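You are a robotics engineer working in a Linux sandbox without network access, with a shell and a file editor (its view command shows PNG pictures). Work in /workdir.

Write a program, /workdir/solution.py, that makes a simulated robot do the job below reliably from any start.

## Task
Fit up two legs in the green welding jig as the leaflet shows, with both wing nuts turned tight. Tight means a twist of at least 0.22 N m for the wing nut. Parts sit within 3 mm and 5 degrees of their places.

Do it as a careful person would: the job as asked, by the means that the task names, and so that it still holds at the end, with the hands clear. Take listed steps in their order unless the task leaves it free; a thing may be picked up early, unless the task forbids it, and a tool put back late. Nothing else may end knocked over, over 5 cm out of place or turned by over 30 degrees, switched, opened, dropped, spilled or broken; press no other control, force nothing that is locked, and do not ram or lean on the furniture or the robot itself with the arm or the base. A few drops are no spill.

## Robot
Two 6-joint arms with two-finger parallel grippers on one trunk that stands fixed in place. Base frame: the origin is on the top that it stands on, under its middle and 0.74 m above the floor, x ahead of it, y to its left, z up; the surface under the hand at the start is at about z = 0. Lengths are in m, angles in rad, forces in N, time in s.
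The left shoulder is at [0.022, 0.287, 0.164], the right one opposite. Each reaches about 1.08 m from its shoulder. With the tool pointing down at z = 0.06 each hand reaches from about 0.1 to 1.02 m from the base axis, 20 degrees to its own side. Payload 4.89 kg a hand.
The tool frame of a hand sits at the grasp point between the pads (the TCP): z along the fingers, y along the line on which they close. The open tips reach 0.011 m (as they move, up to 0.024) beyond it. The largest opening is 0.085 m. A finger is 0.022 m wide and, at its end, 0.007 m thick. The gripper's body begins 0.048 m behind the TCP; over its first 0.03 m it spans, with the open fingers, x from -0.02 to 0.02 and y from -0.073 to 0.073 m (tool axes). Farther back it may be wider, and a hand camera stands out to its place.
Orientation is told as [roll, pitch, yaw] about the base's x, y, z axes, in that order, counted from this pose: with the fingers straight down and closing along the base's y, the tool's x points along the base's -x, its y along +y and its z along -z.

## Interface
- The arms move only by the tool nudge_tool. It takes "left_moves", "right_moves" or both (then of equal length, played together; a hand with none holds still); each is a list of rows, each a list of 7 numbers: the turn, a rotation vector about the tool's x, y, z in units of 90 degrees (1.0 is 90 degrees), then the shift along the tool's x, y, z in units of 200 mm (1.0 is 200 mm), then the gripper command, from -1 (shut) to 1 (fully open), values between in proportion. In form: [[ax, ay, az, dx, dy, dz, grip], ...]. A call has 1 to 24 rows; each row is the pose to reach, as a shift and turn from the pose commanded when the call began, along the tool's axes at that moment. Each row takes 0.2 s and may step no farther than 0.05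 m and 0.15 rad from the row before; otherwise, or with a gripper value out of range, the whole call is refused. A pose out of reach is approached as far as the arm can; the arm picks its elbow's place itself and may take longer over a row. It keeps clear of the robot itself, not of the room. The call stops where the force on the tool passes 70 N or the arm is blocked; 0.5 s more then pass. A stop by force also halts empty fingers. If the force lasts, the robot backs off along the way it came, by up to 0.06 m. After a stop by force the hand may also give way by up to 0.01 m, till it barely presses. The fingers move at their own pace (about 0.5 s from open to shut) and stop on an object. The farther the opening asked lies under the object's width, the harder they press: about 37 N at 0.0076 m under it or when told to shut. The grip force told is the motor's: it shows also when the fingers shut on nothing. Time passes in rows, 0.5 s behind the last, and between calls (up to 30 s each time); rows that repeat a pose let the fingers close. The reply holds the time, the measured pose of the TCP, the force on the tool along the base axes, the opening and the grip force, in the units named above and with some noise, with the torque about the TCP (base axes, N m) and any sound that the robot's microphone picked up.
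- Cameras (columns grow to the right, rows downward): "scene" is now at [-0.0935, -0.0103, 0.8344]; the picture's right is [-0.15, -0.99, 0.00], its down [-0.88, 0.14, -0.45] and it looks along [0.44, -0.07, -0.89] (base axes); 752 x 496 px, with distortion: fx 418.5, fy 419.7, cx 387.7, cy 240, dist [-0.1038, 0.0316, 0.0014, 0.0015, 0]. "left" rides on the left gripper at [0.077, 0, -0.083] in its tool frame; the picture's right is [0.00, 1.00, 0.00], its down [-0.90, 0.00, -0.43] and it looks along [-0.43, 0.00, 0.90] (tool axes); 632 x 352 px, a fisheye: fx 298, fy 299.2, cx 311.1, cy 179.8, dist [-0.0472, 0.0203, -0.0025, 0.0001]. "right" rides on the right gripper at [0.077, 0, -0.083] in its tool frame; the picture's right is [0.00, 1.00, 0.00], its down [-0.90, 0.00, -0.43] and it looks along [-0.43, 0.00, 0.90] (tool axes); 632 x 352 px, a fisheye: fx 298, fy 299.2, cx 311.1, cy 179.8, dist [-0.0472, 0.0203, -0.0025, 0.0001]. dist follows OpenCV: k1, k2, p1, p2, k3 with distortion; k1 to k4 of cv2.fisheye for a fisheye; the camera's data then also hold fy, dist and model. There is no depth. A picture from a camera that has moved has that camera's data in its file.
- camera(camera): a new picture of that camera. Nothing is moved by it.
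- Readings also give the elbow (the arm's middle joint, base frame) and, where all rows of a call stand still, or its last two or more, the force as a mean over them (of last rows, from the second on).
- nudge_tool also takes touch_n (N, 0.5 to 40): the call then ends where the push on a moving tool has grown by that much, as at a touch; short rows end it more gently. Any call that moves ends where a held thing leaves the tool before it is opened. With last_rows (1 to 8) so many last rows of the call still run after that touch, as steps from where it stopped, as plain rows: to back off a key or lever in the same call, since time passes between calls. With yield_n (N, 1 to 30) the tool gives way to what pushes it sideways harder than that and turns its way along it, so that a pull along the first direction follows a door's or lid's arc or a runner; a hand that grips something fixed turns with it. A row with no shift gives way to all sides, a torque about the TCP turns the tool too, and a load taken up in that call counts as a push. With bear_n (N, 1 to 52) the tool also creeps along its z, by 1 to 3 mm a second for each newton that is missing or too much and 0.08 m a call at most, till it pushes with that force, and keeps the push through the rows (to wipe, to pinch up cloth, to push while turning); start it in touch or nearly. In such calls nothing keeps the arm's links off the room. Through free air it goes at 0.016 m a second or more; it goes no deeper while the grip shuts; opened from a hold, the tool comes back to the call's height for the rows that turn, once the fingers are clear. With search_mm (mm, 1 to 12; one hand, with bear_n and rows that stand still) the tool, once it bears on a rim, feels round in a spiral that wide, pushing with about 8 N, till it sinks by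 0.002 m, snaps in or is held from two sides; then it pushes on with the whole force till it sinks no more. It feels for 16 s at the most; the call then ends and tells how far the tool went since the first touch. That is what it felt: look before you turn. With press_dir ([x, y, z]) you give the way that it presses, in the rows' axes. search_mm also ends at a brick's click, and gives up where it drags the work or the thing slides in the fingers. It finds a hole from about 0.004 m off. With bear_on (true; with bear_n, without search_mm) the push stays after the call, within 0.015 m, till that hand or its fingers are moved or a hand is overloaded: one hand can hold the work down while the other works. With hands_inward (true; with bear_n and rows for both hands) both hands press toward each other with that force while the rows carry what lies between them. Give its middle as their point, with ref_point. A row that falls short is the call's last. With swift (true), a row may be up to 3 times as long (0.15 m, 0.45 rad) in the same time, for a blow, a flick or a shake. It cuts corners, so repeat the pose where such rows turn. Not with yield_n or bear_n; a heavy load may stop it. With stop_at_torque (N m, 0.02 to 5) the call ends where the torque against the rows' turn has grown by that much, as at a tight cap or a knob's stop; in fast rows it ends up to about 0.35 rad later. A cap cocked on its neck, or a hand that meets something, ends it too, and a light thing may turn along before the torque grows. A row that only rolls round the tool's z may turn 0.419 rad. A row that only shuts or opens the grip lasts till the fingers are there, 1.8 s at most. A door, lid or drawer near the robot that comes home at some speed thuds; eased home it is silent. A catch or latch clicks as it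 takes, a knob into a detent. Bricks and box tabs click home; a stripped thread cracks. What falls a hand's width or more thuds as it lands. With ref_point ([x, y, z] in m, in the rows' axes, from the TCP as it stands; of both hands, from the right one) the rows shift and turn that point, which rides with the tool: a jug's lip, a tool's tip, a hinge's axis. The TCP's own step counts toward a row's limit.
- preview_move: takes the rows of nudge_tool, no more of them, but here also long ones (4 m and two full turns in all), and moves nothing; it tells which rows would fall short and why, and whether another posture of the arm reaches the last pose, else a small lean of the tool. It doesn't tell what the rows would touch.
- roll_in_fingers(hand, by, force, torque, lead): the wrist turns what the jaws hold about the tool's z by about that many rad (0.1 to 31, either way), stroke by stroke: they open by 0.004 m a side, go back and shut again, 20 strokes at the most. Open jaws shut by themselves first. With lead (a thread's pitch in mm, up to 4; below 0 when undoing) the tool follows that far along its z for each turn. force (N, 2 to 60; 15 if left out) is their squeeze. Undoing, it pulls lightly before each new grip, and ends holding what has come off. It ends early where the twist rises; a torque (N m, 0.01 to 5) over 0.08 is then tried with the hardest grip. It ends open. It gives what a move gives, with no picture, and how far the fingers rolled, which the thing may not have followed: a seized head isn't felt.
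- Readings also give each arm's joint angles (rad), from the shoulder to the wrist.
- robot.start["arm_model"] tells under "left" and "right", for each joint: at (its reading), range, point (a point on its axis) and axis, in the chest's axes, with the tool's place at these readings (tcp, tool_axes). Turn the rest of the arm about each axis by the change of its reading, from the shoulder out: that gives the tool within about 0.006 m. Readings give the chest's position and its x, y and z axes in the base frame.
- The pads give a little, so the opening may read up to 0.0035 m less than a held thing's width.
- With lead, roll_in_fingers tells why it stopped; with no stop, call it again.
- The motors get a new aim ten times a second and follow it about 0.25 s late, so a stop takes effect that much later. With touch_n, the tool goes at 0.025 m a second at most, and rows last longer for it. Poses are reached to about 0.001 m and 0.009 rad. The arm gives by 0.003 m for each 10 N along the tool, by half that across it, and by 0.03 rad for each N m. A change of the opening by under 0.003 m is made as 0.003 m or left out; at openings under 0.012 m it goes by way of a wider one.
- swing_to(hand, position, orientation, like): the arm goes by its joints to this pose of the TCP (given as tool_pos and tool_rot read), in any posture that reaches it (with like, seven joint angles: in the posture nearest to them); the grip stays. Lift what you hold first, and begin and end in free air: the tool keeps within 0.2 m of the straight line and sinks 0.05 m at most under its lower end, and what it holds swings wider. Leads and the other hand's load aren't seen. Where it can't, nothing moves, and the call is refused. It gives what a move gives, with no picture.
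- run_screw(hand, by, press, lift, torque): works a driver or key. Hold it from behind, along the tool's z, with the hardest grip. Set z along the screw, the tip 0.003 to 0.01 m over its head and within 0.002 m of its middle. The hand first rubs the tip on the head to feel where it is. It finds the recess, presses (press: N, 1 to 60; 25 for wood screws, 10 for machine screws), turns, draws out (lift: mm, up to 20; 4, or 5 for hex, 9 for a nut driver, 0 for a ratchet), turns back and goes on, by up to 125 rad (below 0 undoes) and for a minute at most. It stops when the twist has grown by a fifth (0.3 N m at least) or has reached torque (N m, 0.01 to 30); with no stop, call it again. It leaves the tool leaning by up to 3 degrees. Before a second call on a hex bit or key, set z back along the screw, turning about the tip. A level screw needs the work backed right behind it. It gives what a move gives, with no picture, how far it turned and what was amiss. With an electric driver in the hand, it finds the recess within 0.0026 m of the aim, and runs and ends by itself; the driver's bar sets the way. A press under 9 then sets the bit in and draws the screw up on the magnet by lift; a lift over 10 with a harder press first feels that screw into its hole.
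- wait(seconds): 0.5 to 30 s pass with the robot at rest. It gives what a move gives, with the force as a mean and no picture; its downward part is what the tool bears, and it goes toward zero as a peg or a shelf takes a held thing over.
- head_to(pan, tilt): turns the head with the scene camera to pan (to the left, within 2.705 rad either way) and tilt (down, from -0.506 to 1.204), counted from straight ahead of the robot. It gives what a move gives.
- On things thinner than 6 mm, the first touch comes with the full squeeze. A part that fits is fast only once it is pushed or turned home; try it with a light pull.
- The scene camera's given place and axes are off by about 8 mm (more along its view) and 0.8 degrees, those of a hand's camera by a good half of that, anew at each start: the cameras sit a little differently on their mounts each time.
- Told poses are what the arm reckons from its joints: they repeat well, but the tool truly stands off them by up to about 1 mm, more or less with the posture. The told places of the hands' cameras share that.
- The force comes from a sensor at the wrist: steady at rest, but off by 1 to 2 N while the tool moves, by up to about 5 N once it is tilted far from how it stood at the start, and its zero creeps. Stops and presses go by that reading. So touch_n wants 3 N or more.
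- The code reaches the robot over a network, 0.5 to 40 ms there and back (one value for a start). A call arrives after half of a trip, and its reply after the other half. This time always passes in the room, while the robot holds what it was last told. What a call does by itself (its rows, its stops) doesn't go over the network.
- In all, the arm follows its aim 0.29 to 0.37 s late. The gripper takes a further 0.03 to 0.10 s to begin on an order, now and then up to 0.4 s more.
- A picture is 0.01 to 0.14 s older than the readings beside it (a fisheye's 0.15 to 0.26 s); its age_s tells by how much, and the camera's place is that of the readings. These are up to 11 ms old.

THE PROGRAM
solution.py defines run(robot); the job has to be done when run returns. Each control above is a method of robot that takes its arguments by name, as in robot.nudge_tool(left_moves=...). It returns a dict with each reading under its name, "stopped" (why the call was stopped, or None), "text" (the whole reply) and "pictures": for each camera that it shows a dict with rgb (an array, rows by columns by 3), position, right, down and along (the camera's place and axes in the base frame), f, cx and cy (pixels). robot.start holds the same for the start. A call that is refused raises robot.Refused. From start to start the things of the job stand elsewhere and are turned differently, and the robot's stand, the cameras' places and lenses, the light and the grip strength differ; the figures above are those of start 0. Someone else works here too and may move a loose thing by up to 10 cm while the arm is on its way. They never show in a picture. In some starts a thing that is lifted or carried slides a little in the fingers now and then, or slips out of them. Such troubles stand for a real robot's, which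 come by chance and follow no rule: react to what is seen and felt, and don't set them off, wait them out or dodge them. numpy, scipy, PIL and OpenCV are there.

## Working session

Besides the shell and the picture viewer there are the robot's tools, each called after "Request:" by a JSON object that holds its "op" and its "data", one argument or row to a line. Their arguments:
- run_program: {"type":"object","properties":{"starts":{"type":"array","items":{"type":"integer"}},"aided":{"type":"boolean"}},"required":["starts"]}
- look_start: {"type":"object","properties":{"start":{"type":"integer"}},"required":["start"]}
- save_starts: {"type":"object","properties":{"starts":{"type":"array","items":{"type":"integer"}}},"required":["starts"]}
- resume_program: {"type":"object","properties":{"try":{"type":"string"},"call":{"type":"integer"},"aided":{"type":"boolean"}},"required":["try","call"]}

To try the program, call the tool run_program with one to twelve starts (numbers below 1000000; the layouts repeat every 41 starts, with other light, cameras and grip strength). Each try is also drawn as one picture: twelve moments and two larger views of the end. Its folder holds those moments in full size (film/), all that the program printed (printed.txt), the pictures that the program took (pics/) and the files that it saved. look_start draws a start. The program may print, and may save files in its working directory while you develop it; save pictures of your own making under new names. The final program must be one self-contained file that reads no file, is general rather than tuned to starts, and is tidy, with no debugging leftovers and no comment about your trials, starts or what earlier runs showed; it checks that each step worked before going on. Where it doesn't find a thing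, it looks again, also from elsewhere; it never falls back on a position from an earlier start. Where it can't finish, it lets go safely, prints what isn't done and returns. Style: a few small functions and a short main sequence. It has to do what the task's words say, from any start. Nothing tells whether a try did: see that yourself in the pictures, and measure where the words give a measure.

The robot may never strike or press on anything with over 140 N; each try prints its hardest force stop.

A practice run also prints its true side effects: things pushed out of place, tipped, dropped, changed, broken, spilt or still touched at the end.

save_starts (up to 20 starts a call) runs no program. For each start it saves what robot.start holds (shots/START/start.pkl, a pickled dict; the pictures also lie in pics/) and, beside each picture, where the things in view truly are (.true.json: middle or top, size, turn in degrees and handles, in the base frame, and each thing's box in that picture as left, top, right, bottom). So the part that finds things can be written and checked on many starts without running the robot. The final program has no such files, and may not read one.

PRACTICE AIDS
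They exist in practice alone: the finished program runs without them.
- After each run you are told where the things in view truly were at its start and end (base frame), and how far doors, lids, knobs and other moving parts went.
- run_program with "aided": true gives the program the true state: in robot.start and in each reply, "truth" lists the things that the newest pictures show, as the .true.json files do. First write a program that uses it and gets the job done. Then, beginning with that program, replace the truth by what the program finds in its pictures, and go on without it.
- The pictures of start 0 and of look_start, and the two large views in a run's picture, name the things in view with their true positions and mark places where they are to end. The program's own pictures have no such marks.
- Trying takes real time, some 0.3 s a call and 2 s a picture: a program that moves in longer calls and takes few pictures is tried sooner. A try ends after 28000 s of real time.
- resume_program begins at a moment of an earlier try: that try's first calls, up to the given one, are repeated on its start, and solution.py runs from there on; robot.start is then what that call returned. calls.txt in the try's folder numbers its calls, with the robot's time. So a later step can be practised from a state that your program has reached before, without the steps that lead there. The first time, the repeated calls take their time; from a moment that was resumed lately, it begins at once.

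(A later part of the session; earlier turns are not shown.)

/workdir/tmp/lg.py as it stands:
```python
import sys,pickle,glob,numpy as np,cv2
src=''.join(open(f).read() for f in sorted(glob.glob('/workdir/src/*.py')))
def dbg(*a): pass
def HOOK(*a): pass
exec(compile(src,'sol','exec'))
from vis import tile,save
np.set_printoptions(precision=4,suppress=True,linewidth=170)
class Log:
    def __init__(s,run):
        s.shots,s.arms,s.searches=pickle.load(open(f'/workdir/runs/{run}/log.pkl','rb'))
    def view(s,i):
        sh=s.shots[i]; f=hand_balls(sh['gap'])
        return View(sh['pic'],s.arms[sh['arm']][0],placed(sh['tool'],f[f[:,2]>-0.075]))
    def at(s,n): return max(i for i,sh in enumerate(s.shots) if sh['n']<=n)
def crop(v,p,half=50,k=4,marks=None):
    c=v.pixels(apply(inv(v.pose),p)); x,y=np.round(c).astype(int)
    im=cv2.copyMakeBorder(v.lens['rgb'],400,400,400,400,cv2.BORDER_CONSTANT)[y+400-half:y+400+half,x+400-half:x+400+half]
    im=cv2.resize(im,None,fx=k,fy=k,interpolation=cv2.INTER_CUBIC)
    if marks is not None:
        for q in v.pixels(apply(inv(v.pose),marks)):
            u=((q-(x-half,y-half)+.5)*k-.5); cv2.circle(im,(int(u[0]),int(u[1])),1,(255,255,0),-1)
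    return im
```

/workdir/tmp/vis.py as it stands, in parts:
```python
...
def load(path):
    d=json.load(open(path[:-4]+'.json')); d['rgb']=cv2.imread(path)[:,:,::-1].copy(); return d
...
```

```bash
cd /workdir && cat src/g_act.py dev/base.py dev/hook.py dev/e6.py
```

```text
# ---------------------------------------------------------------- handling the parts

THREAD, PITCH, TIGHT = 7.3 * MM, 1.25 * MM, 0.4


def vantage(cell, arm, point, near, then):
    """A pose from which the hand's camera sees the point well, turned much like `near`, on the way to `then`."""
    room, poses = cell.room(), []
    for lean, way, turn in itertools.product((0, 0.3, 0.55), *[np.arange(8) * pi / 4] * 2):
        T = pose(*point, lean * np.cos(way), lean * np.sin(way)) @ pose(rz=heading(near) + turn) @ DOWN
        T = T @ pose(-0.05, 0.05 * arm.side, -0.11)
        poses.append((lean + 0.05 * norm(vector(inv(near) @ T)[3:]) + arm.failures(T), T))
    for _, T in sorted(poses, key=lambda item: item[0]):
        if clearance(arm, T, arm.opening, room) > 0.008 and cell.route(arm, arm.aim, T) and cell.route(arm, T, then):
            return T
    raise Trouble("it cannot be looked at")


def measure(cell, arm, thing, above):
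    """Look at a thing from two sides, ending at `above`, and bring its pose up to date."""
    views = [cell.view_from(arm, vantage(cell, arm, thing.top, above, above)), cell.view_from(arm, above)]
    (x, y, _), rest, was = thing.top, thing.rest, thing.pose
    overhead = Overhead(views, (x - 0.015, x + 0.015, y - 0.015, y + 0.015), MM)
    found = overhead.detect(moved(pose(-x, -y) @ was, rest.edges), np.arange(-0.8, 0.81, 0.05))
    score, T = found[0] if found else (0, pose(x, y))
    T, support = refine(views, rest.edges, T @ pose(-x, -y) @ was, rest.play, (4, 2))
    dbg('MEASURE', thing.kind.name, round(score, 2), round(support, 2), (vector(inv(was) @ T) * 1000).round(1))
    thing.pose, thing.lost = T, score + support < 1.1
    thing.lost |= cell.clashes(thing)
    if thing.lost:
        raise Trouble("it is not where it was")


def perches(kind):
    """The ways in which a dropped thing may lie on other things, in steps that raise its rim by 1 cm."""
    rests = []
    for rest in [*{tuple(rest.pose[2, :3].round()): rest for rest in kind.rests[::-1]}.values(), *kind.askew]:
        steps = 0.01 / np.clip(abs(apply(rest.pose, rest.edges[:, :3])[:, :2]).max(0), MM, None)
        tips = [np.arange(-int(0.75 / step), 0.75 / step) * step for step in steps]
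        rests += [rest.perched(pose(z=z, rx=rx, ry=ry))
                  for z, ry, rx in itertools.product(np.arange(0.003, 0.07, 0.006), *tips)]
    return rests


def look_for(cell, thing):
    """Search close to where a thing was lost, on the table and on top of other things, and then everywhere."""
    x, y = thing.top[:2] + cell.dice.uniform(-1, 1, 2) * np.clip(cell.doubt - 0.1, 0, 0.1)
    arm, views, kind = min(cell.arms, key=lambda arm: apart(arm.tool, thing.pose)), [], thing.kind
    for way in np.arange(5) * 0.4 * pi + cell.dice.random():
        point = x - 0.04 * np.cos(way), y - 0.04 * np.sin(way), 0.13 if kind is LONG_BAR else 0.08
        with contextlib.suppress(Trouble):
            views.append(cell.view_from(arm, vantage(cell, arm, point, pose(rz=way) @ DOWN, arm.aim)))
    HOOK('search', arm, thing, views)
    area = x - 0.13, x + 0.13, y - 0.13, y + 0.13
    if views:
        cell.note(views, kind, kind.rests, area, 0.75, 1.5 * MM)
        cell.note(views, kind, perches(kind), area, 0.6)
    if thing in cell.things:
        cell.survey()
    if thing in cell.things:
        raise Trouble("it was not found again")


def holds(move):
    return move.arm.opening == 0 and abs(move.arm.gap - move.grip.width) < 3 * MM


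def close_on(cell, move):
    """Look at the thing and shut the fingers on it."""
    arm, thing = move.arm, move.thing
    arm.opening = opening(move.grip)
    measure(cell, arm, thing, hover(thing.pose @ move.hold))
    move.hold, _ = grasp(thing, move.grip, move.lean, move.goal)
    goal = thing.pose @ move.hold
    if clearance(arm, goal, arm.opening, cell.room(thing), slack=0.03) < -MM:
        raise Trouble("it lies otherwise than it seemed")
    if not (arm.move(raised(goal, 0.03)) and arm.move(goal, step=0.004, touch_n=6)):
        arm.blocked.append(hover(goal))
        back_off(arm)
        raise Trouble("the fingers met something on the way down")
    if thing.top[2] < 5 * MM:  # the tips move out as the fingers shut, so they must know where the table is
        arm.move(raised(goal, -0.008), step=0.001, touch_n=3)
        arm.move(raised(arm.tool, finger_reach(move.grip.width - 2 * MM) - finger_reach(arm.opening)))
    cell.held = move
    arm.grip(0)
    if not holds(move):
        raise Trouble("the fingers did not close on it")
    x, _, z, _, lean, _ = vector(inv(goal) @ arm.tool)
    move.hold = move.hold @ pose(x, 0, z, ry=lean)


def take(cell, move):
    close_on(cell, move)
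    move.arm.load = outer_balls(move.thing.kind, move.hold)
    if not (back_off(move.arm) and holds(move)):
        raise Trouble("it slipped from the fingers")


def back_off(arm):
    """Lift what is held straight up, or draw empty fingers out along their length."""
    clear = raised(arm.aim, 0.03) if len(arm.load) else arm.aim @ pose(z=-0.04)
    return arm.follow(between(arm.aim, clear, 0.008) + between(clear, hover(arm.aim)))


def let_go(cell, spread):
    arm, cell.held = cell.held.arm, None
    arm.load = EMPTY
    arm.grip(min(arm.gap + spread, MAX_GAP))
    back_off(arm)


def set_down(cell, move):
    """Put the held thing on the table."""
    arm, goal = move.arm, move.goal @ move.hold
    cell.travel(arm, hover(goal), move.thing)
    HOOK('hover', arm, move)
    if arm.move(raised(goal, 0.03)) and arm.move(raised(goal, 0.01), step=0.005, touch_n=6):
        arm.move(raised(goal, -0.015), step=0.0015, touch_n=3)
    dbg('SET', (vector(inv(goal) @ arm.tool) * 1000).round(1))
    if arm.tool[2, 3] > goal[2, 3] + 0.02 or not holds(move):
        raise Trouble("it did not come to rest on the table")
    move.thing.pose, move.thing.rest = move.result.pose, move.result.rest
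    let_go(cell, ELBOW_ROOM)


def push(cell, thing):
    """Move a thing that is too hemmed in to be taken to where there is more room."""
    arm, poses = plan_push(cell, thing)
    dbg('PUSH', arm.name, thing.top, (poses[-1] - poses[0])[:2, 3], poses[0][:3, 2])
    arm.opening = 0
    cell.travel(arm, hover(poses[0]))
    if arm.move(raised(poses[0], 0.03)) and arm.move(poses[0], step=0.004, touch_n=6):
        arm.follow(poses, touch_n=8)
    thing.pose, thing.lost = pose(*(arm.tool - poses[0])[:2, 3]) @ thing.pose, True
    cell.doubt += 0.05
    back_off(arm)


def lower_into(move, seat, search_mm):
    """Lower the held part till it bears, feeling for the opening if it stops short; True if it seems to be home.

    A part that has slid in the fingers is home while the tool is still above its seat.
    """
    arm, kind = move.arm, move.thing.kind
    if arm.move(raised(seat, 0.01 if kind is NUT else 0.025), step=0.005, touch_n=8):
        arm.move(raised(seat, -0.002), step=0.002, touch_n=8)
    dbg('LOWER', (vector(inv(seat) @ arm.tool) * 1000).round(1), arm.force)
    if holds(move) and kind is not NUT:
        arm.stay(8, bear_n=8, yield_n=3)
        dbg('BEAR', (vector(inv(seat) @ arm.tool) * 1000).round(1), arm.force)
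    before, high = np.inf, arm.tool[2, 3] - seat[2, 3]
    home, slide = high < 1.5 * MM and kind is not NUT, 22 * MM if kind is LONG_BAR else 7 * MM
    while search_mm and holds(move) and not home and high < before - 4 * MM:
        arm.stay(3, bear_n=8, search_mm=search_mm)
        dbg('FEEL', (vector(inv(seat) @ arm.tool) * 1000).round(1), arm.force, str(arm.stopped)[28:90])
        before, high = high, arm.tool[2, 3] - seat[2, 3]
        home = "sank" in str(arm.stopped) and high < (slide if high > before - 4 * MM else 1.5 * MM)
    if not holds(move):
        raise Trouble("it slipped from the fingers")
    return (home or not search_mm and high < slide) and apart(arm.tool, seat) < (4 if kind is NUT else 7) * MM


def screw_down(arm, seat, height):
    """Turn the nut in the fingers, which is `height` above its seat, by half turns until it is tight."""
    for stroke in range(1, 19):
        start = arm.tool
        arm.nudge([(0, 0, PITCH * k / 48, 0, 0, pi * k / 24) for k in range(1, 25)], stop_at_torque=0.3)
        dbg('TURN', stroke, round((arm.tool[2, 3] - seat[2, 3]) * 1000, 1), arm.torque, arm.force, arm.gap, arm.stopped and 'stop')
        if not arm.stopped:
            seat = pose(*(start + arm.tool)[:2, 3] / 2 - seat[:2, 3]) @ seat
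        for _ in range(round((pi - abs(vector(inv(start) @ arm.aim)[5])) / 0.07)):
            if arm.torque[2] < TIGHT:
                arm.nudge([(0, 0, 0, 0, 0, 0.07)] * 3)
                dbg('CREEP', arm.torque, arm.force, arm.gap)
        if arm.torque[2] >= TIGHT:
            return
        arm.grip(0.052)
        start = raised(seat, max(height - stroke * PITCH / 2, 0))
        halfway = start @ pose(rz=pi / 2)
        if not arm.follow(between(arm.aim, halfway, spin=0.14) + between(halfway, start, spin=0.14)):
            break
        arm.grip(0)
        if abs(arm.gap - NUT.grips[0].width) > 3 * MM:
            break
    raise Trouble("the nut did not get tight")


def leave(cell, move, height):
    """Let go of a part in the jig, a nut once it is tight, and look how it sits."""
    arm, thing = move.arm, move.thing
    place = arm.jig @ inv(cell.arms[0].jig) @ move.goal
    arm.load = EMPTY
    if thing.kind is NUT:
        screw_down(arm, place @ move.hold, height)
        place, thing.tight = pose(*place[:3, 3], rz=heading(arm.tool @ inv(move.hold))), True
    thing.pose, thing.rest = place, thing.kind.rests[0].perched()
    let_go(cell, 5 * MM)
    measure(cell, arm, thing, arm.aim)
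    HOOK('placed', arm, move)
    if thing.kind is LONG_BAR:  # the pictures tell where its top is, the holder where its foot is
        lean = Rotation.align_vectors([thing.top - place[:3, 3]], [thing.pose[:3, 2]])[0].as_rotvec()
        thing.pose = pose(*thing.top, *lean) @ pose(*-thing.top) @ thing.pose
    thing.pose = cell.arms[0].jig @ inv(arm.jig) @ thing.pose


def fit(cell, move):
    """Put the held part in its place in the jig."""
    arm, thing = move.arm, move.thing
    seat = arm.jig @ inv(cell.arms[0].jig) @ move.goal @ move.hold
    above = raised(seat, 0.067 - move.goal[2, 3])
    cell.travel(arm, above, thing)
    HOOK('hover', arm, move)
    for search_mm in (3, 5, 0):
        if lower_into(move, raised(seat, THREAD) if thing.kind is NUT else seat, search_mm):
            return leave(cell, move, THREAD)
        arm.move(above, step=0.008)
    raise Trouble("it did not go home")


def tighten(cell, nut, place):
    """Go on with a nut that is already on its stud."""
    for move in moves(cell, nut, [(0, pose(*place[:3, 3], rz=heading(nut.pose)))], True)[:1]:
        close_on(cell, move)
        return leave(cell, move, np.clip(nut.pose[2, 3] - place[2, 3], 0, THREAD))
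    raise Trouble("there is no room to turn it")


def is_home(thing, place):
    off, period = inv(place) @ thing.pose, 2 * pi / thing.kind.rests[0].turns
    done = thing.tight if thing.kind is NUT else abs((heading(off) + period / 2) % period - period / 2) < 0.08
    return done and norm(off[:3, 3]) < 2.7 * MM and off[2, 2] > np.cos(0.08)


def free_hand(cell):
    """After a mishap, put back what is still held, or note where it was lost."""
    move = cell.held
    if move and holds(move) and len(move.arm.load):
        with contextlib.suppress(Trouble):
            set_down(cell, replace(move, goal=move.thing.pose, result=move.thing))
    if cell.held:
        move.thing.pose, move.thing.lost = move.arm.tool @ inv(move.hold), True
        with contextlib.suppress(Trouble):
            let_go(cell, ELBOW_ROOM)


def advance(cell, kind, place):
    """Take the next step toward having a part of this kind in its place; True once it is there."""
    if not any(thing.kind is kind for thing in cell.things):
        cell.survey(max(0.7 - cell.doubt / 3, 0.55))
    things = [thing for thing in cell.things if thing.kind is kind]
    if not things:
        raise Trouble("none was found")
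    place = cell.arms[0].jig @ place
    for thing in things:
        if thing.lost:
            return look_for(cell, thing)
        if is_home(thing, place):
            cell.things.remove(thing)
            cell.fitted.append(thing)
            return True
        if kind is NUT and apart(thing.pose, place) < 4 * MM and thing.pose[2, 2] > 0.95:
            return tighten(cell, thing, place)
    things = [thing for thing in things if thing.perched] or things
    move = next_move(cell, things, place) or clearing_move(cell, things, place)
    if not move:
        return push(cell, cell.dice.choice(things))
    dbg('MOVE', move.thing.kind.name, move.arm.name, move.thing.kind.grips.index(move.grip), round(move.cost, 2), vector(move.thing.pose)[:3], move.result and vector(move.goal)[:3], (move.thing.pose @ move.hold)[:3, 2].round(2))
    take(cell, move)
    return set_down(cell, move) if move.result else fit(cell, move)


def do_step(cell, kind, place):
    for _ in range(24):
        try:
            if advance(cell, kind, place):
                cell.doubt = 0.0
                return True
        except Trouble as trouble:
            dbg('TROUBLE', kind.name, trouble)
            cell.doubt += 0.05
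            free_hand(cell)
    return False


def run(robot):
    robot = SPY(robot)
    cell = Cell(robot)
    for number, (kind, place) in enumerate(STEPS):
        if not do_step(cell, kind, place):
            print("Not fitted:", ", ".join(kind.name for kind, _ in STEPS[number:]))
            break
    for arm in cell.arms:
        with contextlib.suppress(Trouble):
            cell.travel(arm, arm.park)


import pickle, functools, resource, time
np.set_printoptions(precision=4,suppress=True,linewidth=170)
LOG=open('dev.txt','w')
def dbg(*a): print(*a,file=LOG,flush=True)
class Spy:
    def __init__(s,r): s.r=r; s.start=r.start; s.Refused=r.Refused; s.truth=r.start.get('truth'); s.n=0; s.last=r.start; s.side='left'
    def __getattr__(s,name):
        def call(**kw):
            rep=getattr(s.r,name)(**kw); s.n+=1
            if rep.get('truth'): s.truth=rep['truth']
            if 't' in rep:
                s.last=rep
                side='left' if 'left_moves' in kw or kw.get('hand')=='left' else 'right' if 'right_moves' in kw or kw.get('hand')=='right' else getattr(s,'side','left')
                s.side=side
                extra=[l for l in rep['text'].split('\n') if not l.startswith(('t:','left_','right_','chest','head pan','left joints','right joints'))]
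                dbg(f"#{s.n} t{rep['t']} {name[:5]} {side[0]}",len(kw.get(side+'_moves',[])),{k:v for k,v in kw.items() if 'moves' not in k} or '',rep[side+'_tool_pos'],rep[side+'_tool_rot'],'F',rep[side+'_force'],'T',rep[side+'_wrist_torque'],'gap',rep[side+'_finger_gap'],rep[side+'_grasp_force'],*extra)
            elif name=='preview_move': dbg(f'#{s.n} preview',rep['text'][:160])
            else: dbg(f'#{s.n}',name,kw)
            return rep
        return call
    def things(s,name): return [t for t in s.truth if t['name']==name]
SHOTS=[]; STATES=[]; SEARCHES=[]; DROP=0; CELL=None
MID={'fixing plate':1.5,'short bar':8,'clamp bridge':10,'wing nut':12,'long bar':60}
def SPY(robot):
    global ROBOT
    ROBOT=Spy(robot)
    old=Arm.look
    def look(a):
        v=old(a); v.index=len(SHOTS); SHOTS.append(dict(tag='look',n=ROBOT.n,arm=a.name,tool=a.tool,gap=a.gap,pic=v.lens,truth=ROBOT.truth)); return v
    Arm.look=look
    return ROBOT
def HOOK(tag,arm,move,views=None):
    if tag=='search':
        SEARCHES.append(dict(kind=move.kind.name,top=move.top,views=[v.index for v in views],known=[(t.kind.name,t.top) for t in CELL.things+CELL.fitted if t.rest and not t.lost]))
        if ROBOT.truth: dbg('SEARCH',move.top,[(t['centre'],t['yaw'],t['tilt'],t['foot_top_z']) for t in ROBOT.things(move.kind.name)])
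        dbg('SEARCHNO',len(SEARCHES)-1)
    if tag=='placed':
        SHOTS[-1].update(tag=tag,kind=move.thing.kind.name,goal=arm.jig@inv(CELL.arms[0].jig)@move.goal)
        if ROBOT.truth and ROBOT.things(move.thing.kind.name):
            c=apply(SHOTS[-1]['goal'],[0,0,MID[move.thing.kind.name]*MM])
            t=min(ROBOT.things(move.thing.kind.name),key=lambda t:norm(t['centre']-c))
            dbg('TRUTH',tag,((t['centre']-c)*1000).round(1),t['yaw'],t['tilt'],t['foot_top_z'])
    if tag=='hover' and DROP and not move.result and CELL.doubt==0 and len(CELL.fitted)>=FIRST and RNG.random()<DROP:
        d=RNG.uniform(-1,1,3)*(0.07,0.09,0.6)*RNG.choice((0.3,1))
        arm.move(raised(arm.aim,0.03)); arm.move(pose(d[0],d[1])@arm.aim@pose(rz=d[2]),touch_n=5)
        ld=arm.load; arm.grip(arm.gap+0.008); arm.grip(0); dbg('DROPPED',d); raise Trouble('dropped for practice')
_free=free_hand
def free_hand(cell):
    _free(cell); STATES.append((ROBOT.n,[(t.kind.name,t.rest in t.kind.rests and t.kind.rests.index(t.rest),t.pose,t.lost,t in cell.fitted) for t in cell.things+cell.fitted]))
    if cell.doubt>0.43: raise SystemError
_run=run
_Cell=Cell
def Cell(r):
    global CELL,RNG,FIRST
    RNG=np.random.default_rng(int(abs(r.start['left_tool_pos'][0])*1e4))
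    FIRST=RNG.choice((0,2,6,8,10))
    CELL=_Cell(r); return CELL
def run(robot):
    try: _run(robot)
    except SystemError: print("gave up")
    finally:
        pickle.dump((SHOTS,{a.name:(a.lens_error,a.jig) for a in CELL.arms},SEARCHES),open('log.pkl','wb'))
        pickle.dump(STATES,open('states.pkl','wb'))
        print('fitted',len(CELL.fitted),'t',ROBOT.last['t'],'calls',ROBOT.n,'MB',resource.getrusage(0).ru_maxrss//1024,'cpu',round(time.process_time()))
def HOOK(*a): pass
RUN,STEP,MODE='035_start18',9,'push'
def run(robot):
    robot=Spy(robot); c=Cell(robot)
    K={k.name:k for k in(JIG,BENCH,PLATE,SHORT_BAR,BRIDGE,NUT,LONG_BAR,BLOCK,STAND,LEAFLET)}
    for name,r,T,lost,fit in pickle.load(open(f'/workdir/runs/{RUN}/states.pkl','rb'))[-1][1]:
        k=K[name]; t=Thing(k,k.rests[r] if k.rests else None,T,lost); (c.fitted if fit else c.things).append(t)
    A=pickle.load(open(f'/workdir/runs/{RUN}/log.pkl','rb'))[1]
    for a in c.arms: a.lens_error,a.jig=A[a.name]
    t=[t for t in c.things if t.kind is STEPS[STEP][0]][0]
    c.arms[0].away=False
    if MODE=='push':
        push(c,t); look_for(c,t); print(robot.things('wing nut')[0]['centre'])
    for kind,place in STEPS[STEP:STEP+1]: print(kind.name,do_step(c,kind,place))
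```

```bash
cd /workdir && ls runs | tail -20 && ls runs/037* && cat tmp/st.py tmp/t7.py
```

```text
033_start30
033_start31
033_start33
033_start34
033_start35
033_start48
034_start14
034_start15
034_start36
034_start38
034_start39
034_start40
035_start17
035_start18
035_start23
035_start67
035_start78
035_start80
036_start18
037_start18
calls.txt
dev.txt
film
film.png
pics
printed.txt
solution.py
from lg import *
K={k.name:k for k in(JIG,BENCH,PLATE,SHORT_BAR,BRIDGE,NUT,LONG_BAR,BLOCK,STAND,LEAFLET)}
def state(run,i=-1):
    d=pickle.load(open('../shots/0/start.pkl','rb'))
    class R: start=d
    c=Cell(R); n,S=pickle.load(open(f'../runs/{run}/states.pkl','rb'))[i]
    for name,r,T,lost,fit in S:
        k=K[name]; t=Thing(k,k.rests[r] if k.rests else None,T,lost); (c.fitted if fit else c.things).append(t)
        if k is JIG:
            for a in c.arms: a.jig=T
    return c
from st import *
def parts(arm,T,gap,room):
    joints,links=posture(arm.side,T); hand=hand_balls(round(gap,3))
    hand=placed(T,hand+np.outer(np.clip(-hand[:,2]*0.06,0.0015,0.006),(0,0,0,1)))
    moving=np.vstack([hand,links[7:]+(0,0,0,0.012)]); bulky=moving[moving[:,3]>.015]
    padded=np.maximum(np.vstack([hand,links[-2:]]),(-np.inf,-np.inf,-np.inf,.015))
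    D=cdist(padded[:,:3],links[:15,:3])-padded[:,3:]-links[:15,3]
    jm=np.minimum(joints-JOINT_LOW,JOINT_HIGH-joints)
    return f"j{jm.argmin()+1}:{jm.min():.2f} room {room.gap(moving)*1000:.0f} floor {(bulky[:,2]-bulky[:,3]).min()*1000:.0f} self {D.min()*1000:.0f}{tuple(map(int,np.unravel_index(D.argmin(),D.shape)))} fix {ball_gap(moving,arm.fixtures)*1000:.0f}"
if __name__=='__main__':
  c=state(sys.argv[1]); t=[t for t in c.things if t.kind is NUT][0]; a=c.arms[1]; room=c.room(t)
  print(t.top,t.pose[:3,2],apart(t.pose,pose(.06,-.42)))
  for gi in(1,2):
    g=NUT.grips[gi]
    for l in LEANS[:22]:
        h,b=grasp(t,g,l,t.pose); T=t.pose@h
        if T[:2,2]@(t.top[:2]-(.06,-.42))<0: print(gi,T[:3,2].round(2),round(b*1000,1),parts(a,T,opening(g),room))
  x,y,_=(t.pose@t.kind.boxes[0][0])[:3,3]; R=[]
  for tilt,turn in itertools.product((0.26,.45,.6,.75,.85,1,-.26,-.45,-.6,-.75,-.85,-1),np.arange(16)*pi/8):
    T=pose(x,y,t.top[2],rz=turn)@pose(ry=tilt)@DOWN@pose(0.01*np.sign(tilt),0,-finger_reach(0))
    R.append((clearance(a,T,0,room),tilt,turn,T))
  for cl,tilt,turn,T in sorted(R,key=lambda r:-r[0])[:8]: print(tilt,T[:3,2].round(2),parts(a,T,0,room),'|',parts(a,hover(T),0,room),bool(c.route(a,a.park,hover(T))))
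```

Request:
{"op": "look_start", "data": {
  "start": 18
}}

```text
t: 0.0
left_tool_pos: [0.5734, 0.4231, 0.2651]
left_tool_rot: [0.0, -0.002, 0.002]
left_force: [0.0, 0.0, 0.0]
left_wrist_torque: [0.0, 0.0, 0.0]
left_finger_gap: 0.0851
left_grasp_force: 0.1
left_joint angles: [-0.271, 0.028, 0.0, 1.752, 1.782, 1.571, -0.269]
left_elbow: [0.073, 0.4161, 0.5891]
right_tool_pos: [0.5405, -0.1483, 0.3397]
right_tool_rot: [0.0, 0.0, 0.002]
right_force: [0.0, 0.0, 0.0]
right_wrist_torque: [0.0, 0.0, 0.0]
right_finger_gap: 0.0851
right_grasp_force: 0.0
right_joint angles: [0.269, 0.103, 0.0, 1.48, 1.581, 1.571, 0.269]
right_elbow: [0.0998, -0.402, 0.587]
chest position: [0.0001, -0.0002, 0.1641]
chest axes: [[1.0, 0.0, 0.0], [0.0, 1.0, 0.0], [0.0, 0.0, 1.0]]
head pan, tilt: [-0.12, 1.105]
pictures: runs/038_start18/pics/000_scene.png, runs/038_start18/pics/000_right.png, runs/038_start18/pics/000_left.png
```

View /workdir/runs/038_start18/pics/000_scene.png

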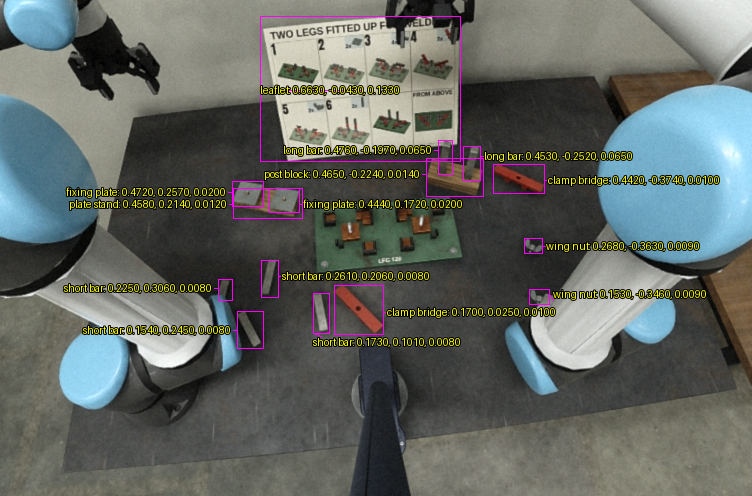

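```bash
cd /workdir && grep -v '^#' runs/037_start18/dev.txt | cut -c1-200 | head -60; grep -n "fall short\|meet" runs/037_start18/dev.txt | cut -c1-330 | head
```

```text
PUSH right [ 0.1523 -0.3471  0.01  ] [ 0.1109 -0.0459] [-0.2745 -0.6628 -0.6967]
FOUND wing nut 1 0.95 [ 0.153  -0.3477  0.01  ] True
FOUND wing nut 1 0.49 [ 0.1444 -0.3734  0.01  ] True
FOUND wing nut 1 0.44 [ 0.1636 -0.3224  0.01  ] True
FOUND wing nut 1 0.35 [ 0.1357 -0.3575  0.01  ] True
FOUND wing nut 0 0.33 [ 0.1452 -0.3493  0.0152] False
FOUND wing nut 1 0.31 [ 0.1439 -0.3312  0.0098] True
FOUND wing nut 0 0.24 [ 0.1599 -0.3336  0.0152] True
FOUND wing nut 0 0.19 [ 0.1049 -0.4646  0.0152] True
FOUND wing nut 1 0.08 [ 0.2857 -0.2127  0.01  ] True
MOVE wing nut right 2 2.91 [ 0.1402 -0.3423  0.0084] [ 0.368  -0.42    0.0084] [-0.28 -0.65 -0.71]
MEASURE wing nut 0.93 0.94 [ 0.   0.   0.3 -7.7  0.1 12.7]
TROUBLE wing nut the fingers met something on the way down
MOVE wing nut right 2 3.06 [ 0.1404 -0.3423  0.0084] [ 0.368  -0.42    0.0084] [-0.27 -0.65 -0.71]
MEASURE wing nut 0.88 0.81 [ -0.    0.2  -0.3  18.9  -0.2 -11.7]
TROUBLE wing nut the fingers met something on the way down
MOVE wing nut right 2 3.07 [ 0.1403 -0.342   0.0084] [ 0.368  -0.42    0.0084] [-0.33 -0.75 -0.57]
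MEASURE wing nut 0.92 0.85 [ -0.   -0.6   0.5 -35.5   0.4  -0.7]
TROUBLE wing nut the fingers met something on the way down
MOVE wing nut right 2 4.08 [ 0.1405 -0.3428  0.0084] [ 0.4885 -0.4715  0.0084] [-0.26 -0.66 -0.71]
MEASURE wing nut 0.94 0.97 [-0.   0.2 -0.   4.4  0.  30.3]
TROUBLE wing nut the fingers met something on the way down
MOVE wing nut right 2 4.25 [ 0.1406 -0.3426  0.0084] [ 0.38   -0.408   0.0084] [-0.31 -0.76 -0.57]
MEASURE wing nut 0.93 0.97 [  0.    0.2  -0.    4.8   0.1 -14.3]
TROUBLE wing nut the fingers met something on the way down
MOVE wing nut right 2 4.2 [ 0.1407 -0.3424  0.0084] [ 0.4715 -0.4715  0.0084] [-0.27 -0.65 -0.71]
MEASURE wing nut 0.87 0.88 [ -0.   -0.9   0.  -19.    0.3 -28.5]
TROUBLE wing nut the fingers met something on the way down
PUSH right [ 0.1533 -0.3482  0.01  ] [ 0.1109 -0.0459] [-0.2745 -0.6628 -0.6967]
FOUND wing nut 1 0.96 [ 0.1528 -0.3478  0.01  ] True
FOUND wing nut 1 0.54 [ 0.1428 -0.3737  0.01  ] True
FOUND wing nut 1 0.4 [ 0.1372 -0.333   0.01  ] True
FOUND wing nut 1 0.38 [ 0.1362 -0.3571  0.01  ] True
FOUND wing nut 1 0.45 [ 0.1624 -0.3216  0.01  ] True
FOUND wing nut 0 0.39 [ 0.2745 -0.188   0.0152] False
FOUND wing nut 0 0.31 [ 0.1479 -0.3406  0.0152] False
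FOUND wing nut 0 0.14 [ 0.266  -0.1793  0.0152] False
FOUND wing nut 0 0.15 [ 0.2759 -0.1754  0.0152] False
FOUND wing nut 1 0.06 [ 0.2874 -0.1913  0.01  ] False
FOUND wing nut 0 0.04 [ 0.2823 -0.1973  0.0152] False
FOUND wing nut 0 -0.4 [ 0.2989 -0.1973  0.0152] False
PUSH right [ 0.1528 -0.3478  0.01  ] [ 0.0849 -0.0849] [-0.5072 -0.5072 -0.6967]
FOUND wing nut 1 0.76 [ 0.1776 -0.4027  0.01  ] True
FOUND wing nut 1 0.47 [ 0.1842 -0.411   0.01  ] False
FOUND wing nut 0 0.35 [ 0.1768 -0.3931  0.0152] False
FOUND wing nut 1 0.34 [ 0.1993 -0.3885  0.01  ] True
FOUND wing nut 1 0.36 [ 0.2021 -0.3978  0.01  ] True
FOUND wing nut 1 0.32 [ 0.1746 -0.3837  0.01  ] True
FOUND wing nut 1 0.21 [ 0.4324 -0.4077  0.01  ] True
FOUND wing nut 0 0.17 [ 0.4289 -0.4239  0.0152] True
MOVE wing nut right 2 2.19 [ 0.1752 -0.389   0.0084] [ 0.38   -0.428   0.0084] [-0.56 -0.1  -0.82]
MEASURE wing nut 0.55 0.31 [  0.    0.6  -0.5  -6.6   0.2 -28.8]
TROUBLE wing nut it is not where it was
FOUND wing nut 1 0.79 [ 0.1765 -0.403   0.01  ] True
FOUND wing nut 1 0.41 [ 0.2026 -0.4019  0.01  ] True
FOUND wing nut 1 0.46 [ 0.1514 -0.3981  0.01  ] True
FOUND wing nut 1 0.36 [ 0.1787 -0.3816  0.01  ] True
FOUND wing nut 1 0.41 [ 0.2003 -0.3914  0.01  ] True
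FOUND wing nut 1 0.41 [ 0.1639 -0.4108  0.01  ] True
FOUND wing nut 0 0.32 [ 0.1691 -0.3952  0.0152] False
3:#2 t831.4 nudge r 2  [0.1314, -0.3129, 0.0638] [-0.002, 0.796, 1.173] F [-1.1, -0.6, 1.1] T [0.16, -0.14, 0.08] gap 0.0 20.2 right hand out of reach, approached as far as the arm can: row 2 (row 2: the arm would meet the robot's body; short by 0.009 m and 0.0 rad)
37:#25 t869.8 nudge r 2  [0.153, -0.3255, 0.0661] [0.0, 0.784, 1.177] F [-0.8, -0.7, 1.1] T [0.17, -0.12, 0.06] gap 0.0228 0.0 right hand out of reach, approached as far as the arm can: row 2 (row 2: the arm would meet the robot's body; short by 0.006 m and 0.0 rad)
49:#34 t899.7 nudge r 2  [0.1536, -0.3249, 0.0658] [0.0, -0.786, -1.984] F [-0.6, -0.8, 1.3] T [0.2, -0.11, 0.03] gap 0.0228 0.0 right hand out of reach, approached as far as the arm can: row 2 (row 2: the arm would meet the robot's body; short by 0.006 m and 0.0 rad)
61:#43 t929.2 nudge r 2  [0.1535, -0.325, 0.0606] [0.005, 0.962, 1.192] F [-1.1, -1.3, 1.2] T [0.23, -0.14, 0.06] gap 0.0228 0.0 right hand out of reach, approached as far as the arm can: row 2 (row 2: the arm would meet the robot's body; short by 0.004 m and 0.0 rad)
62:#44 t930.0 nudge r 8 {'touch_n': 6} [0.1537, -0.3248, 0.0608] [0.005, 0.962, 1.192] F [-1.1, -1.4, 1.1] T [0.23, -0.14, 0.07] gap 0.0228 0.0 right hand out of reach, approached as far as the arm can: row 1 (row 1: the arm would meet the robot's body; short by 0.003 m and 0.0 rad)
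73:#52 t952.6 nudge r 2  [0.1532, -0.3254, 0.066] [-0.002, 0.783, 1.185] F [-0.6, -1.1, 1.4] T [0.24, -0.1, 0.03] gap 0.0228 0.0 right hand out of reach, approached as far as the arm can: row 2 (row 2: the arm would meet the robot's body; short by 0.006 m and 0.0 rad)
84:#60 t972.4 nudge r 2  [0.1541, -0.3244, 0.0607] [0.0, 0.96, 1.187] F [-1.3, -1.4, 1.4] T [0.27, -0.16, 0.09] gap 0.0228 0.1 right hand out of reach, approached as far as the arm can: row 2 (row 2: the arm would meet the robot's body; short by 0.004 m and 0.0 rad)
85:#61 t973.4 nudge r 8 {'touch_n': 6} [0.1539, -0.3246, 0.0564] [0.0, 0.96, 1.187] F [-1.2, -1.0, 1.5] T [0.25, -0.15, 0.11] gap 0.0228 0.1 right hand out of reach, approached as far as the arm can: row 2 (row 2: the arm would meet the robot's body; short by 0.004 m and 0.0 rad)
97:#70 t1006.0 nudge r 2  [0.1534, -0.3254, 0.0672] [-0.002, -0.784, -1.939] F [-0.7, -0.8, 0.9] T [0.17, -0.09, 0.05] gap 0.0228 0.1 right hand out of reach, approached as far as the arm can: row 2 (row 2: the arm would meet the robot's body; short by 0.008 m and 0.0 rad)
103:#74 t1023.2 nudge r 2  [0.1331, -0.3125, 0.0665] [0.0, 0.799, 1.175] F [-0.9, -0.8, 1.3] T [0.2, -0.11, 0.06] gap 0.0 21.8 right hand out of reach, approached as far as the arm can: row 2 (row 2: the arm would meet the robot's body; short by 0.011 m and 0.0 rad)
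```

```bash
cd /workdir/tmp && python3 t7.py 035_start18; cat ../dev/e7.py; cat lg.py | head -30
```

```text
[ 0.1523 -0.3471  0.01  ] [ 0.921  -0.3897  0.0003] 0.11159427680770966
1 [-0.24  0.1  -0.97] 3.0 j3:-0.06 room 116 floor 45 self -77(41, 5) fix 12
1 [-0.24  0.1  -0.97] 3.0 j3:-0.06 room 116 floor 45 self -80(39, 5) fix 12
1 [-0.46  0.19 -0.87] 2.6 j3:-0.00 room 112 floor 41 self -88(42, 5) fix 65
1 [-0.46  0.19 -0.87] 2.6 j3:-0.00 room 112 floor 38 self -51(39, 5) fix 65
1 [-0.53  0.22 -0.82] 2.5 j3:0.03 room 110 floor 39 self -76(42, 5) fix 111
1 [-0.53  0.22 -0.82] 2.5 j3:0.03 room 110 floor 28 self -38(39, 5) fix 111
1 [-0.65  0.28 -0.71] 2.8 j3:0.10 room 108 floor 33 self -49(42, 5) fix 200
1 [-0.65  0.28 -0.71] 2.8 j6:0.01 room 108 floor 5 self -14(39, 5) fix 200
1 [-0.75  0.32 -0.57] 3.0 j3:0.17 room 105 floor 14 self -22(42, 5) fix 199
1 [-0.75  0.32 -0.57] 3.0 j6:-0.01 room 105 floor -19 self -10(0, 0) fix 199
2 [-0. -0. -1.] 1.6 j2:-0.23 room -47 floor -37 self -118(36, 5) fix -25
2 [-0. -0. -1.] 1.6 j2:-0.23 room -47 floor -37 self -118(36, 5) fix -25
2 [-0.1  -0.24 -0.97] 1.6 j3:-0.06 room 97 floor 54 self -27(39, 4) fix 170
2 [-0.1  -0.24 -0.97] 1.6 j3:-0.06 room 127 floor 54 self -48(42, 2) fix 170
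2 [-0.19 -0.46 -0.87] 1.6 j3:0.04 room 64 floor 48 self 4(17, 0) fix 180
2 [-0.19 -0.46 -0.87] 1.6 j3:0.04 room 96 floor 48 self -18(42, 2) fix 180
2 [-0.22 -0.53 -0.82] 1.6 j3:0.09 room 54 floor 36 self 5(17, 0) fix 182
2 [-0.22 -0.53 -0.82] 1.6 j3:0.09 room 86 floor 45 self -6(42, 2) fix 184
2 [-0.28 -0.65 -0.71] 1.6 j3:0.17 room 38 floor 12 self 6(17, 0) fix 160
2 [-0.28 -0.65 -0.71] 1.6 j3:0.17 room 67 floor 38 self 6(2, 0) fix 160
2 [-0.32 -0.75 -0.57] 1.6 j3:0.26 room 30 floor -13 self 7(17, 0) fix 137
2 [-0.32 -0.75 -0.57] 1.6 j3:0.26 room 51 floor 19 self 7(2, 0) fix 137
1 [ 0.32 -0.78 -0.54] j3:0.11 room 86 floor 18 self 10(2, 0) fix 51 | j3:0.26 room 85 floor 70 self 16(2, 1) fix 36 True
1 [-0.6  -0.6  -0.54] j3:0.30 room 41 floor 18 self 8(2, 0) fix 178 | j3:0.44 room 63 floor 70 self 35(2, 1) fix 181 True
1 [-0.   -0.84 -0.54] j3:0.21 room 85 floor 18 self 8(2, 0) fix 68 | j3:0.35 room 88 floor 70 self 25(2, 1) fix 80 True
1 [-0.78 -0.32 -0.54] j3:0.29 room 38 floor 18 self 8(19, 0) fix 170 | j3:0.43 room 47 floor 70 self 33(19, 1) fix 170 True
1 [-0.32 -0.78 -0.54] j3:0.27 room 52 floor 18 self 8(2, 0) fix 134 | j3:0.41 room 74 floor 70 self 31(2, 1) fix 151 True
1 [-0.84  0.   -0.54] j3:0.26 room 60 floor 18 self 7(42, 5) fix 175 | j3:0.40 room 70 floor 70 self 27(19, 1) fix 175 True
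0.85 [-0.   -0.75 -0.66] j3:0.13 room 91 floor 36 self 7(2, 0) fix 101 | j3:0.29 room 89 floor 92 self 20(2, 1) fix 116 True
-0.85 [-0.   -0.75 -0.66] j3:0.13 room 87 floor 6 self 7(17, 0) fix 101 | j3:0.29 room 89 floor 62 self 20(17, 1) fix 116 True
def HOOK(*a): pass
def run(robot):
    robot=Spy(robot); cell=Cell(robot); rng=np.random.default_rng(1); out=[]
    for a in cell.arms: cell.travel(a,a.park)
    for a in cell.arms:
        s=a.side; n=0
        cell.travel(a,pose(.42,.25*s,.3,rz=-.5*s)@DOWN)
        while n<120:
            c=np.array([.06,.42*s]); az=rng.uniform(-1.4,.6)*s
            tilt=rng.choice([.52,.61,.78,.96]); sg=rng.choice([1,-1]); yaw=az+rng.uniform(-1.1,1.1)+(sg<0)*pi; z=rng.choice([.008,.015])
            gap=rng.choice([0,.023,.028,.052])
            P=[pose(*(c+r*np.array([np.cos(az),np.sin(az)])),z,rz=yaw)@pose(ry=tilt*sg)@DOWN@pose(z=-finger_reach(gap)) for r in np.linspace(.15,.085,17)]
            if clearance(a,P[0],gap,cell.room(),slack=0)<0: continue
            w=swing(s,a.aim,raised(P[0],.2)); w=[w[k] for k in np.linspace(0,len(w)-1,7).astype(int)]
            rows=w+P; steps=[vector(inv(a.aim)@T) for T in rows]
            if max(norm(v[3:]) for v in steps)>3.0: continue
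            try: t=robot.r.preview_move(**{a.name+'_moves':[[*(v[3:]/(pi/2)),*(v[:3]/.2),2*gap/MAX_GAP-1] for v in steps]})['text']
            except robot.Refused as e: t='REF '+str(e)
            out.append((s,'base',gap,rows,t)); n+=1
    pickle.dump(out,open('prev.pkl','wb'))
import sys,pickle,glob,numpy as np,cv2
src=''.join(open(f).read() for f in sorted(glob.glob('/workdir/src/*.py')))
def dbg(*a): pass
def HOOK(*a): pass
exec(compile(src,'sol','exec'))
from vis import tile,save
np.set_printoptions(precision=4,suppress=True,linewidth=170)
class Log:
    def __init__(s,run):
        s.shots,s.arms,s.searches=pickle.load(open(f'/workdir/runs/{run}/log.pkl','rb'))
    def view(s,i):
        sh=s.shots[i]; f=hand_balls(sh['gap'])
        return View(sh['pic'],s.arms[sh['arm']][0],placed(sh['tool'],f[f[:,2]>-0.075]))
    def at(s,n): return max(i for i,sh in enumerate(s.shots) if sh['n']<=n)
def crop(v,p,half=50,k=4,marks=None):
    c=v.pixels(apply(inv(v.pose),p)); x,y=np.round(c).astype(int)
    im=cv2.copyMakeBorder(v.lens['rgb'],400,400,400,400,cv2.BORDER_CONSTANT)[y+400-half:y+400+half,x+400-half:x+400+half]
    im=cv2.resize(im,None,fx=k,fy=k,interpolation=cv2.INTER_CUBIC)
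    if marks is not None:
        for q in v.pixels(apply(inv(v.pose),marks)):
            u=((q-(x-half,y-half)+.5)*k-.5); cv2.circle(im,(int(u[0]),int(u[1])),1,(255,255,0),-1)
    return im
```

```bash
cd /workdir/tmp && ls ../runs/*/prev*.pkl; cat pv6.py; python3 - <<'E'
import pickle,glob,re,collections
for f in glob.glob('../runs/*/prev.pkl'):
    d=pickle.load(open(f,'rb'))
    C=collections.Counter(m for *_,t in d for m in set(re.findall(r'row \d+: ([^;)]*)',t)))
    print(f,len(d),C)
    print([t for *_,t in d if 'short' in t][0][:600])
E
```

```text
../runs/011_start8/prev.pkl
../runs/036_start18/prev.pkl
from lg import *
import re,collections
P=pickle.load(open(sorted(glob.glob('../runs/*/prev.pkl'))[-1],'rb'))
def G(s,T,gap):
    j,links=posture(s,T); hand=hand_balls(round(gap,3))
    hand=placed(T,hand+np.outer(np.clip(-hand[:,2]*0.06,0.0015,0.006),(0,0,0,1)))
    padded=np.maximum(np.vstack([hand,links[-2:]]),(-np.inf,-np.inf,-np.inf,0.015))
    D=(cdist(padded[:,:3],links[:15,:3])-padded[:,3:]-links[:15,3])*1000
    return [D[:34].min(),D[34:39].min(),D[39].min(),D[42].min(),D[43:].min(),(JOINT_HIGH[2]-j[2])*100]
F=[];O=[]
for s,mode,gap,R,t in P:
    m=re.search(r'\(row (\d+): ([^;]*)',t)
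    k=int(m.group(1))-1 if m else 24
    if k<8: continue
    O.append(G(s,R[k-1],gap))
    if m and 'would meet' in m.group(2): F.append(G(s,R[k],gap))
F=np.array(F);O=np.array(O)
print('fingers body rear cam wrist j3'); print('ok percentiles',*np.percentile(O,[0,3,10],axis=0).round(),sep='\n')
f=F[F[:,5]>7]; print(len(f)); f=f[(f[:,2]>-12)&(f[:,3]>-14)]; print(f[np.argsort(-f[:,0])].round().astype(int)[:32].T)
../runs/011_start8/prev.pkl 800 Counter({"the arm would meet the robot's body": 699, 'joint 6 at its end (1 is at the shoulder': 64, 'the arm would meet the other arm': 19, 'joint 3 at its end (1 is at the shoulder': 3, 'joint 1 at its end (1 is at the shoulder': 2})
left hand would fall short: row 20, 21, 22, 23, 24 (row 20: joint 6 at its end (1 is at the shoulder); short by 0.029 m and 0.0 rad; no clear posture reaches the last pose from here)
../runs/036_start18/prev.pkl 240 Counter({"the arm would meet the robot's body": 206, 'joint 6 at its end (1 is at the shoulder': 21})
left hand would fall short: row 21, 22, 23, 24 (row 21: the arm would meet the robot's body; short by 0.005 m and 0.0 rad; no clear posture reaches the last pose from here)
```

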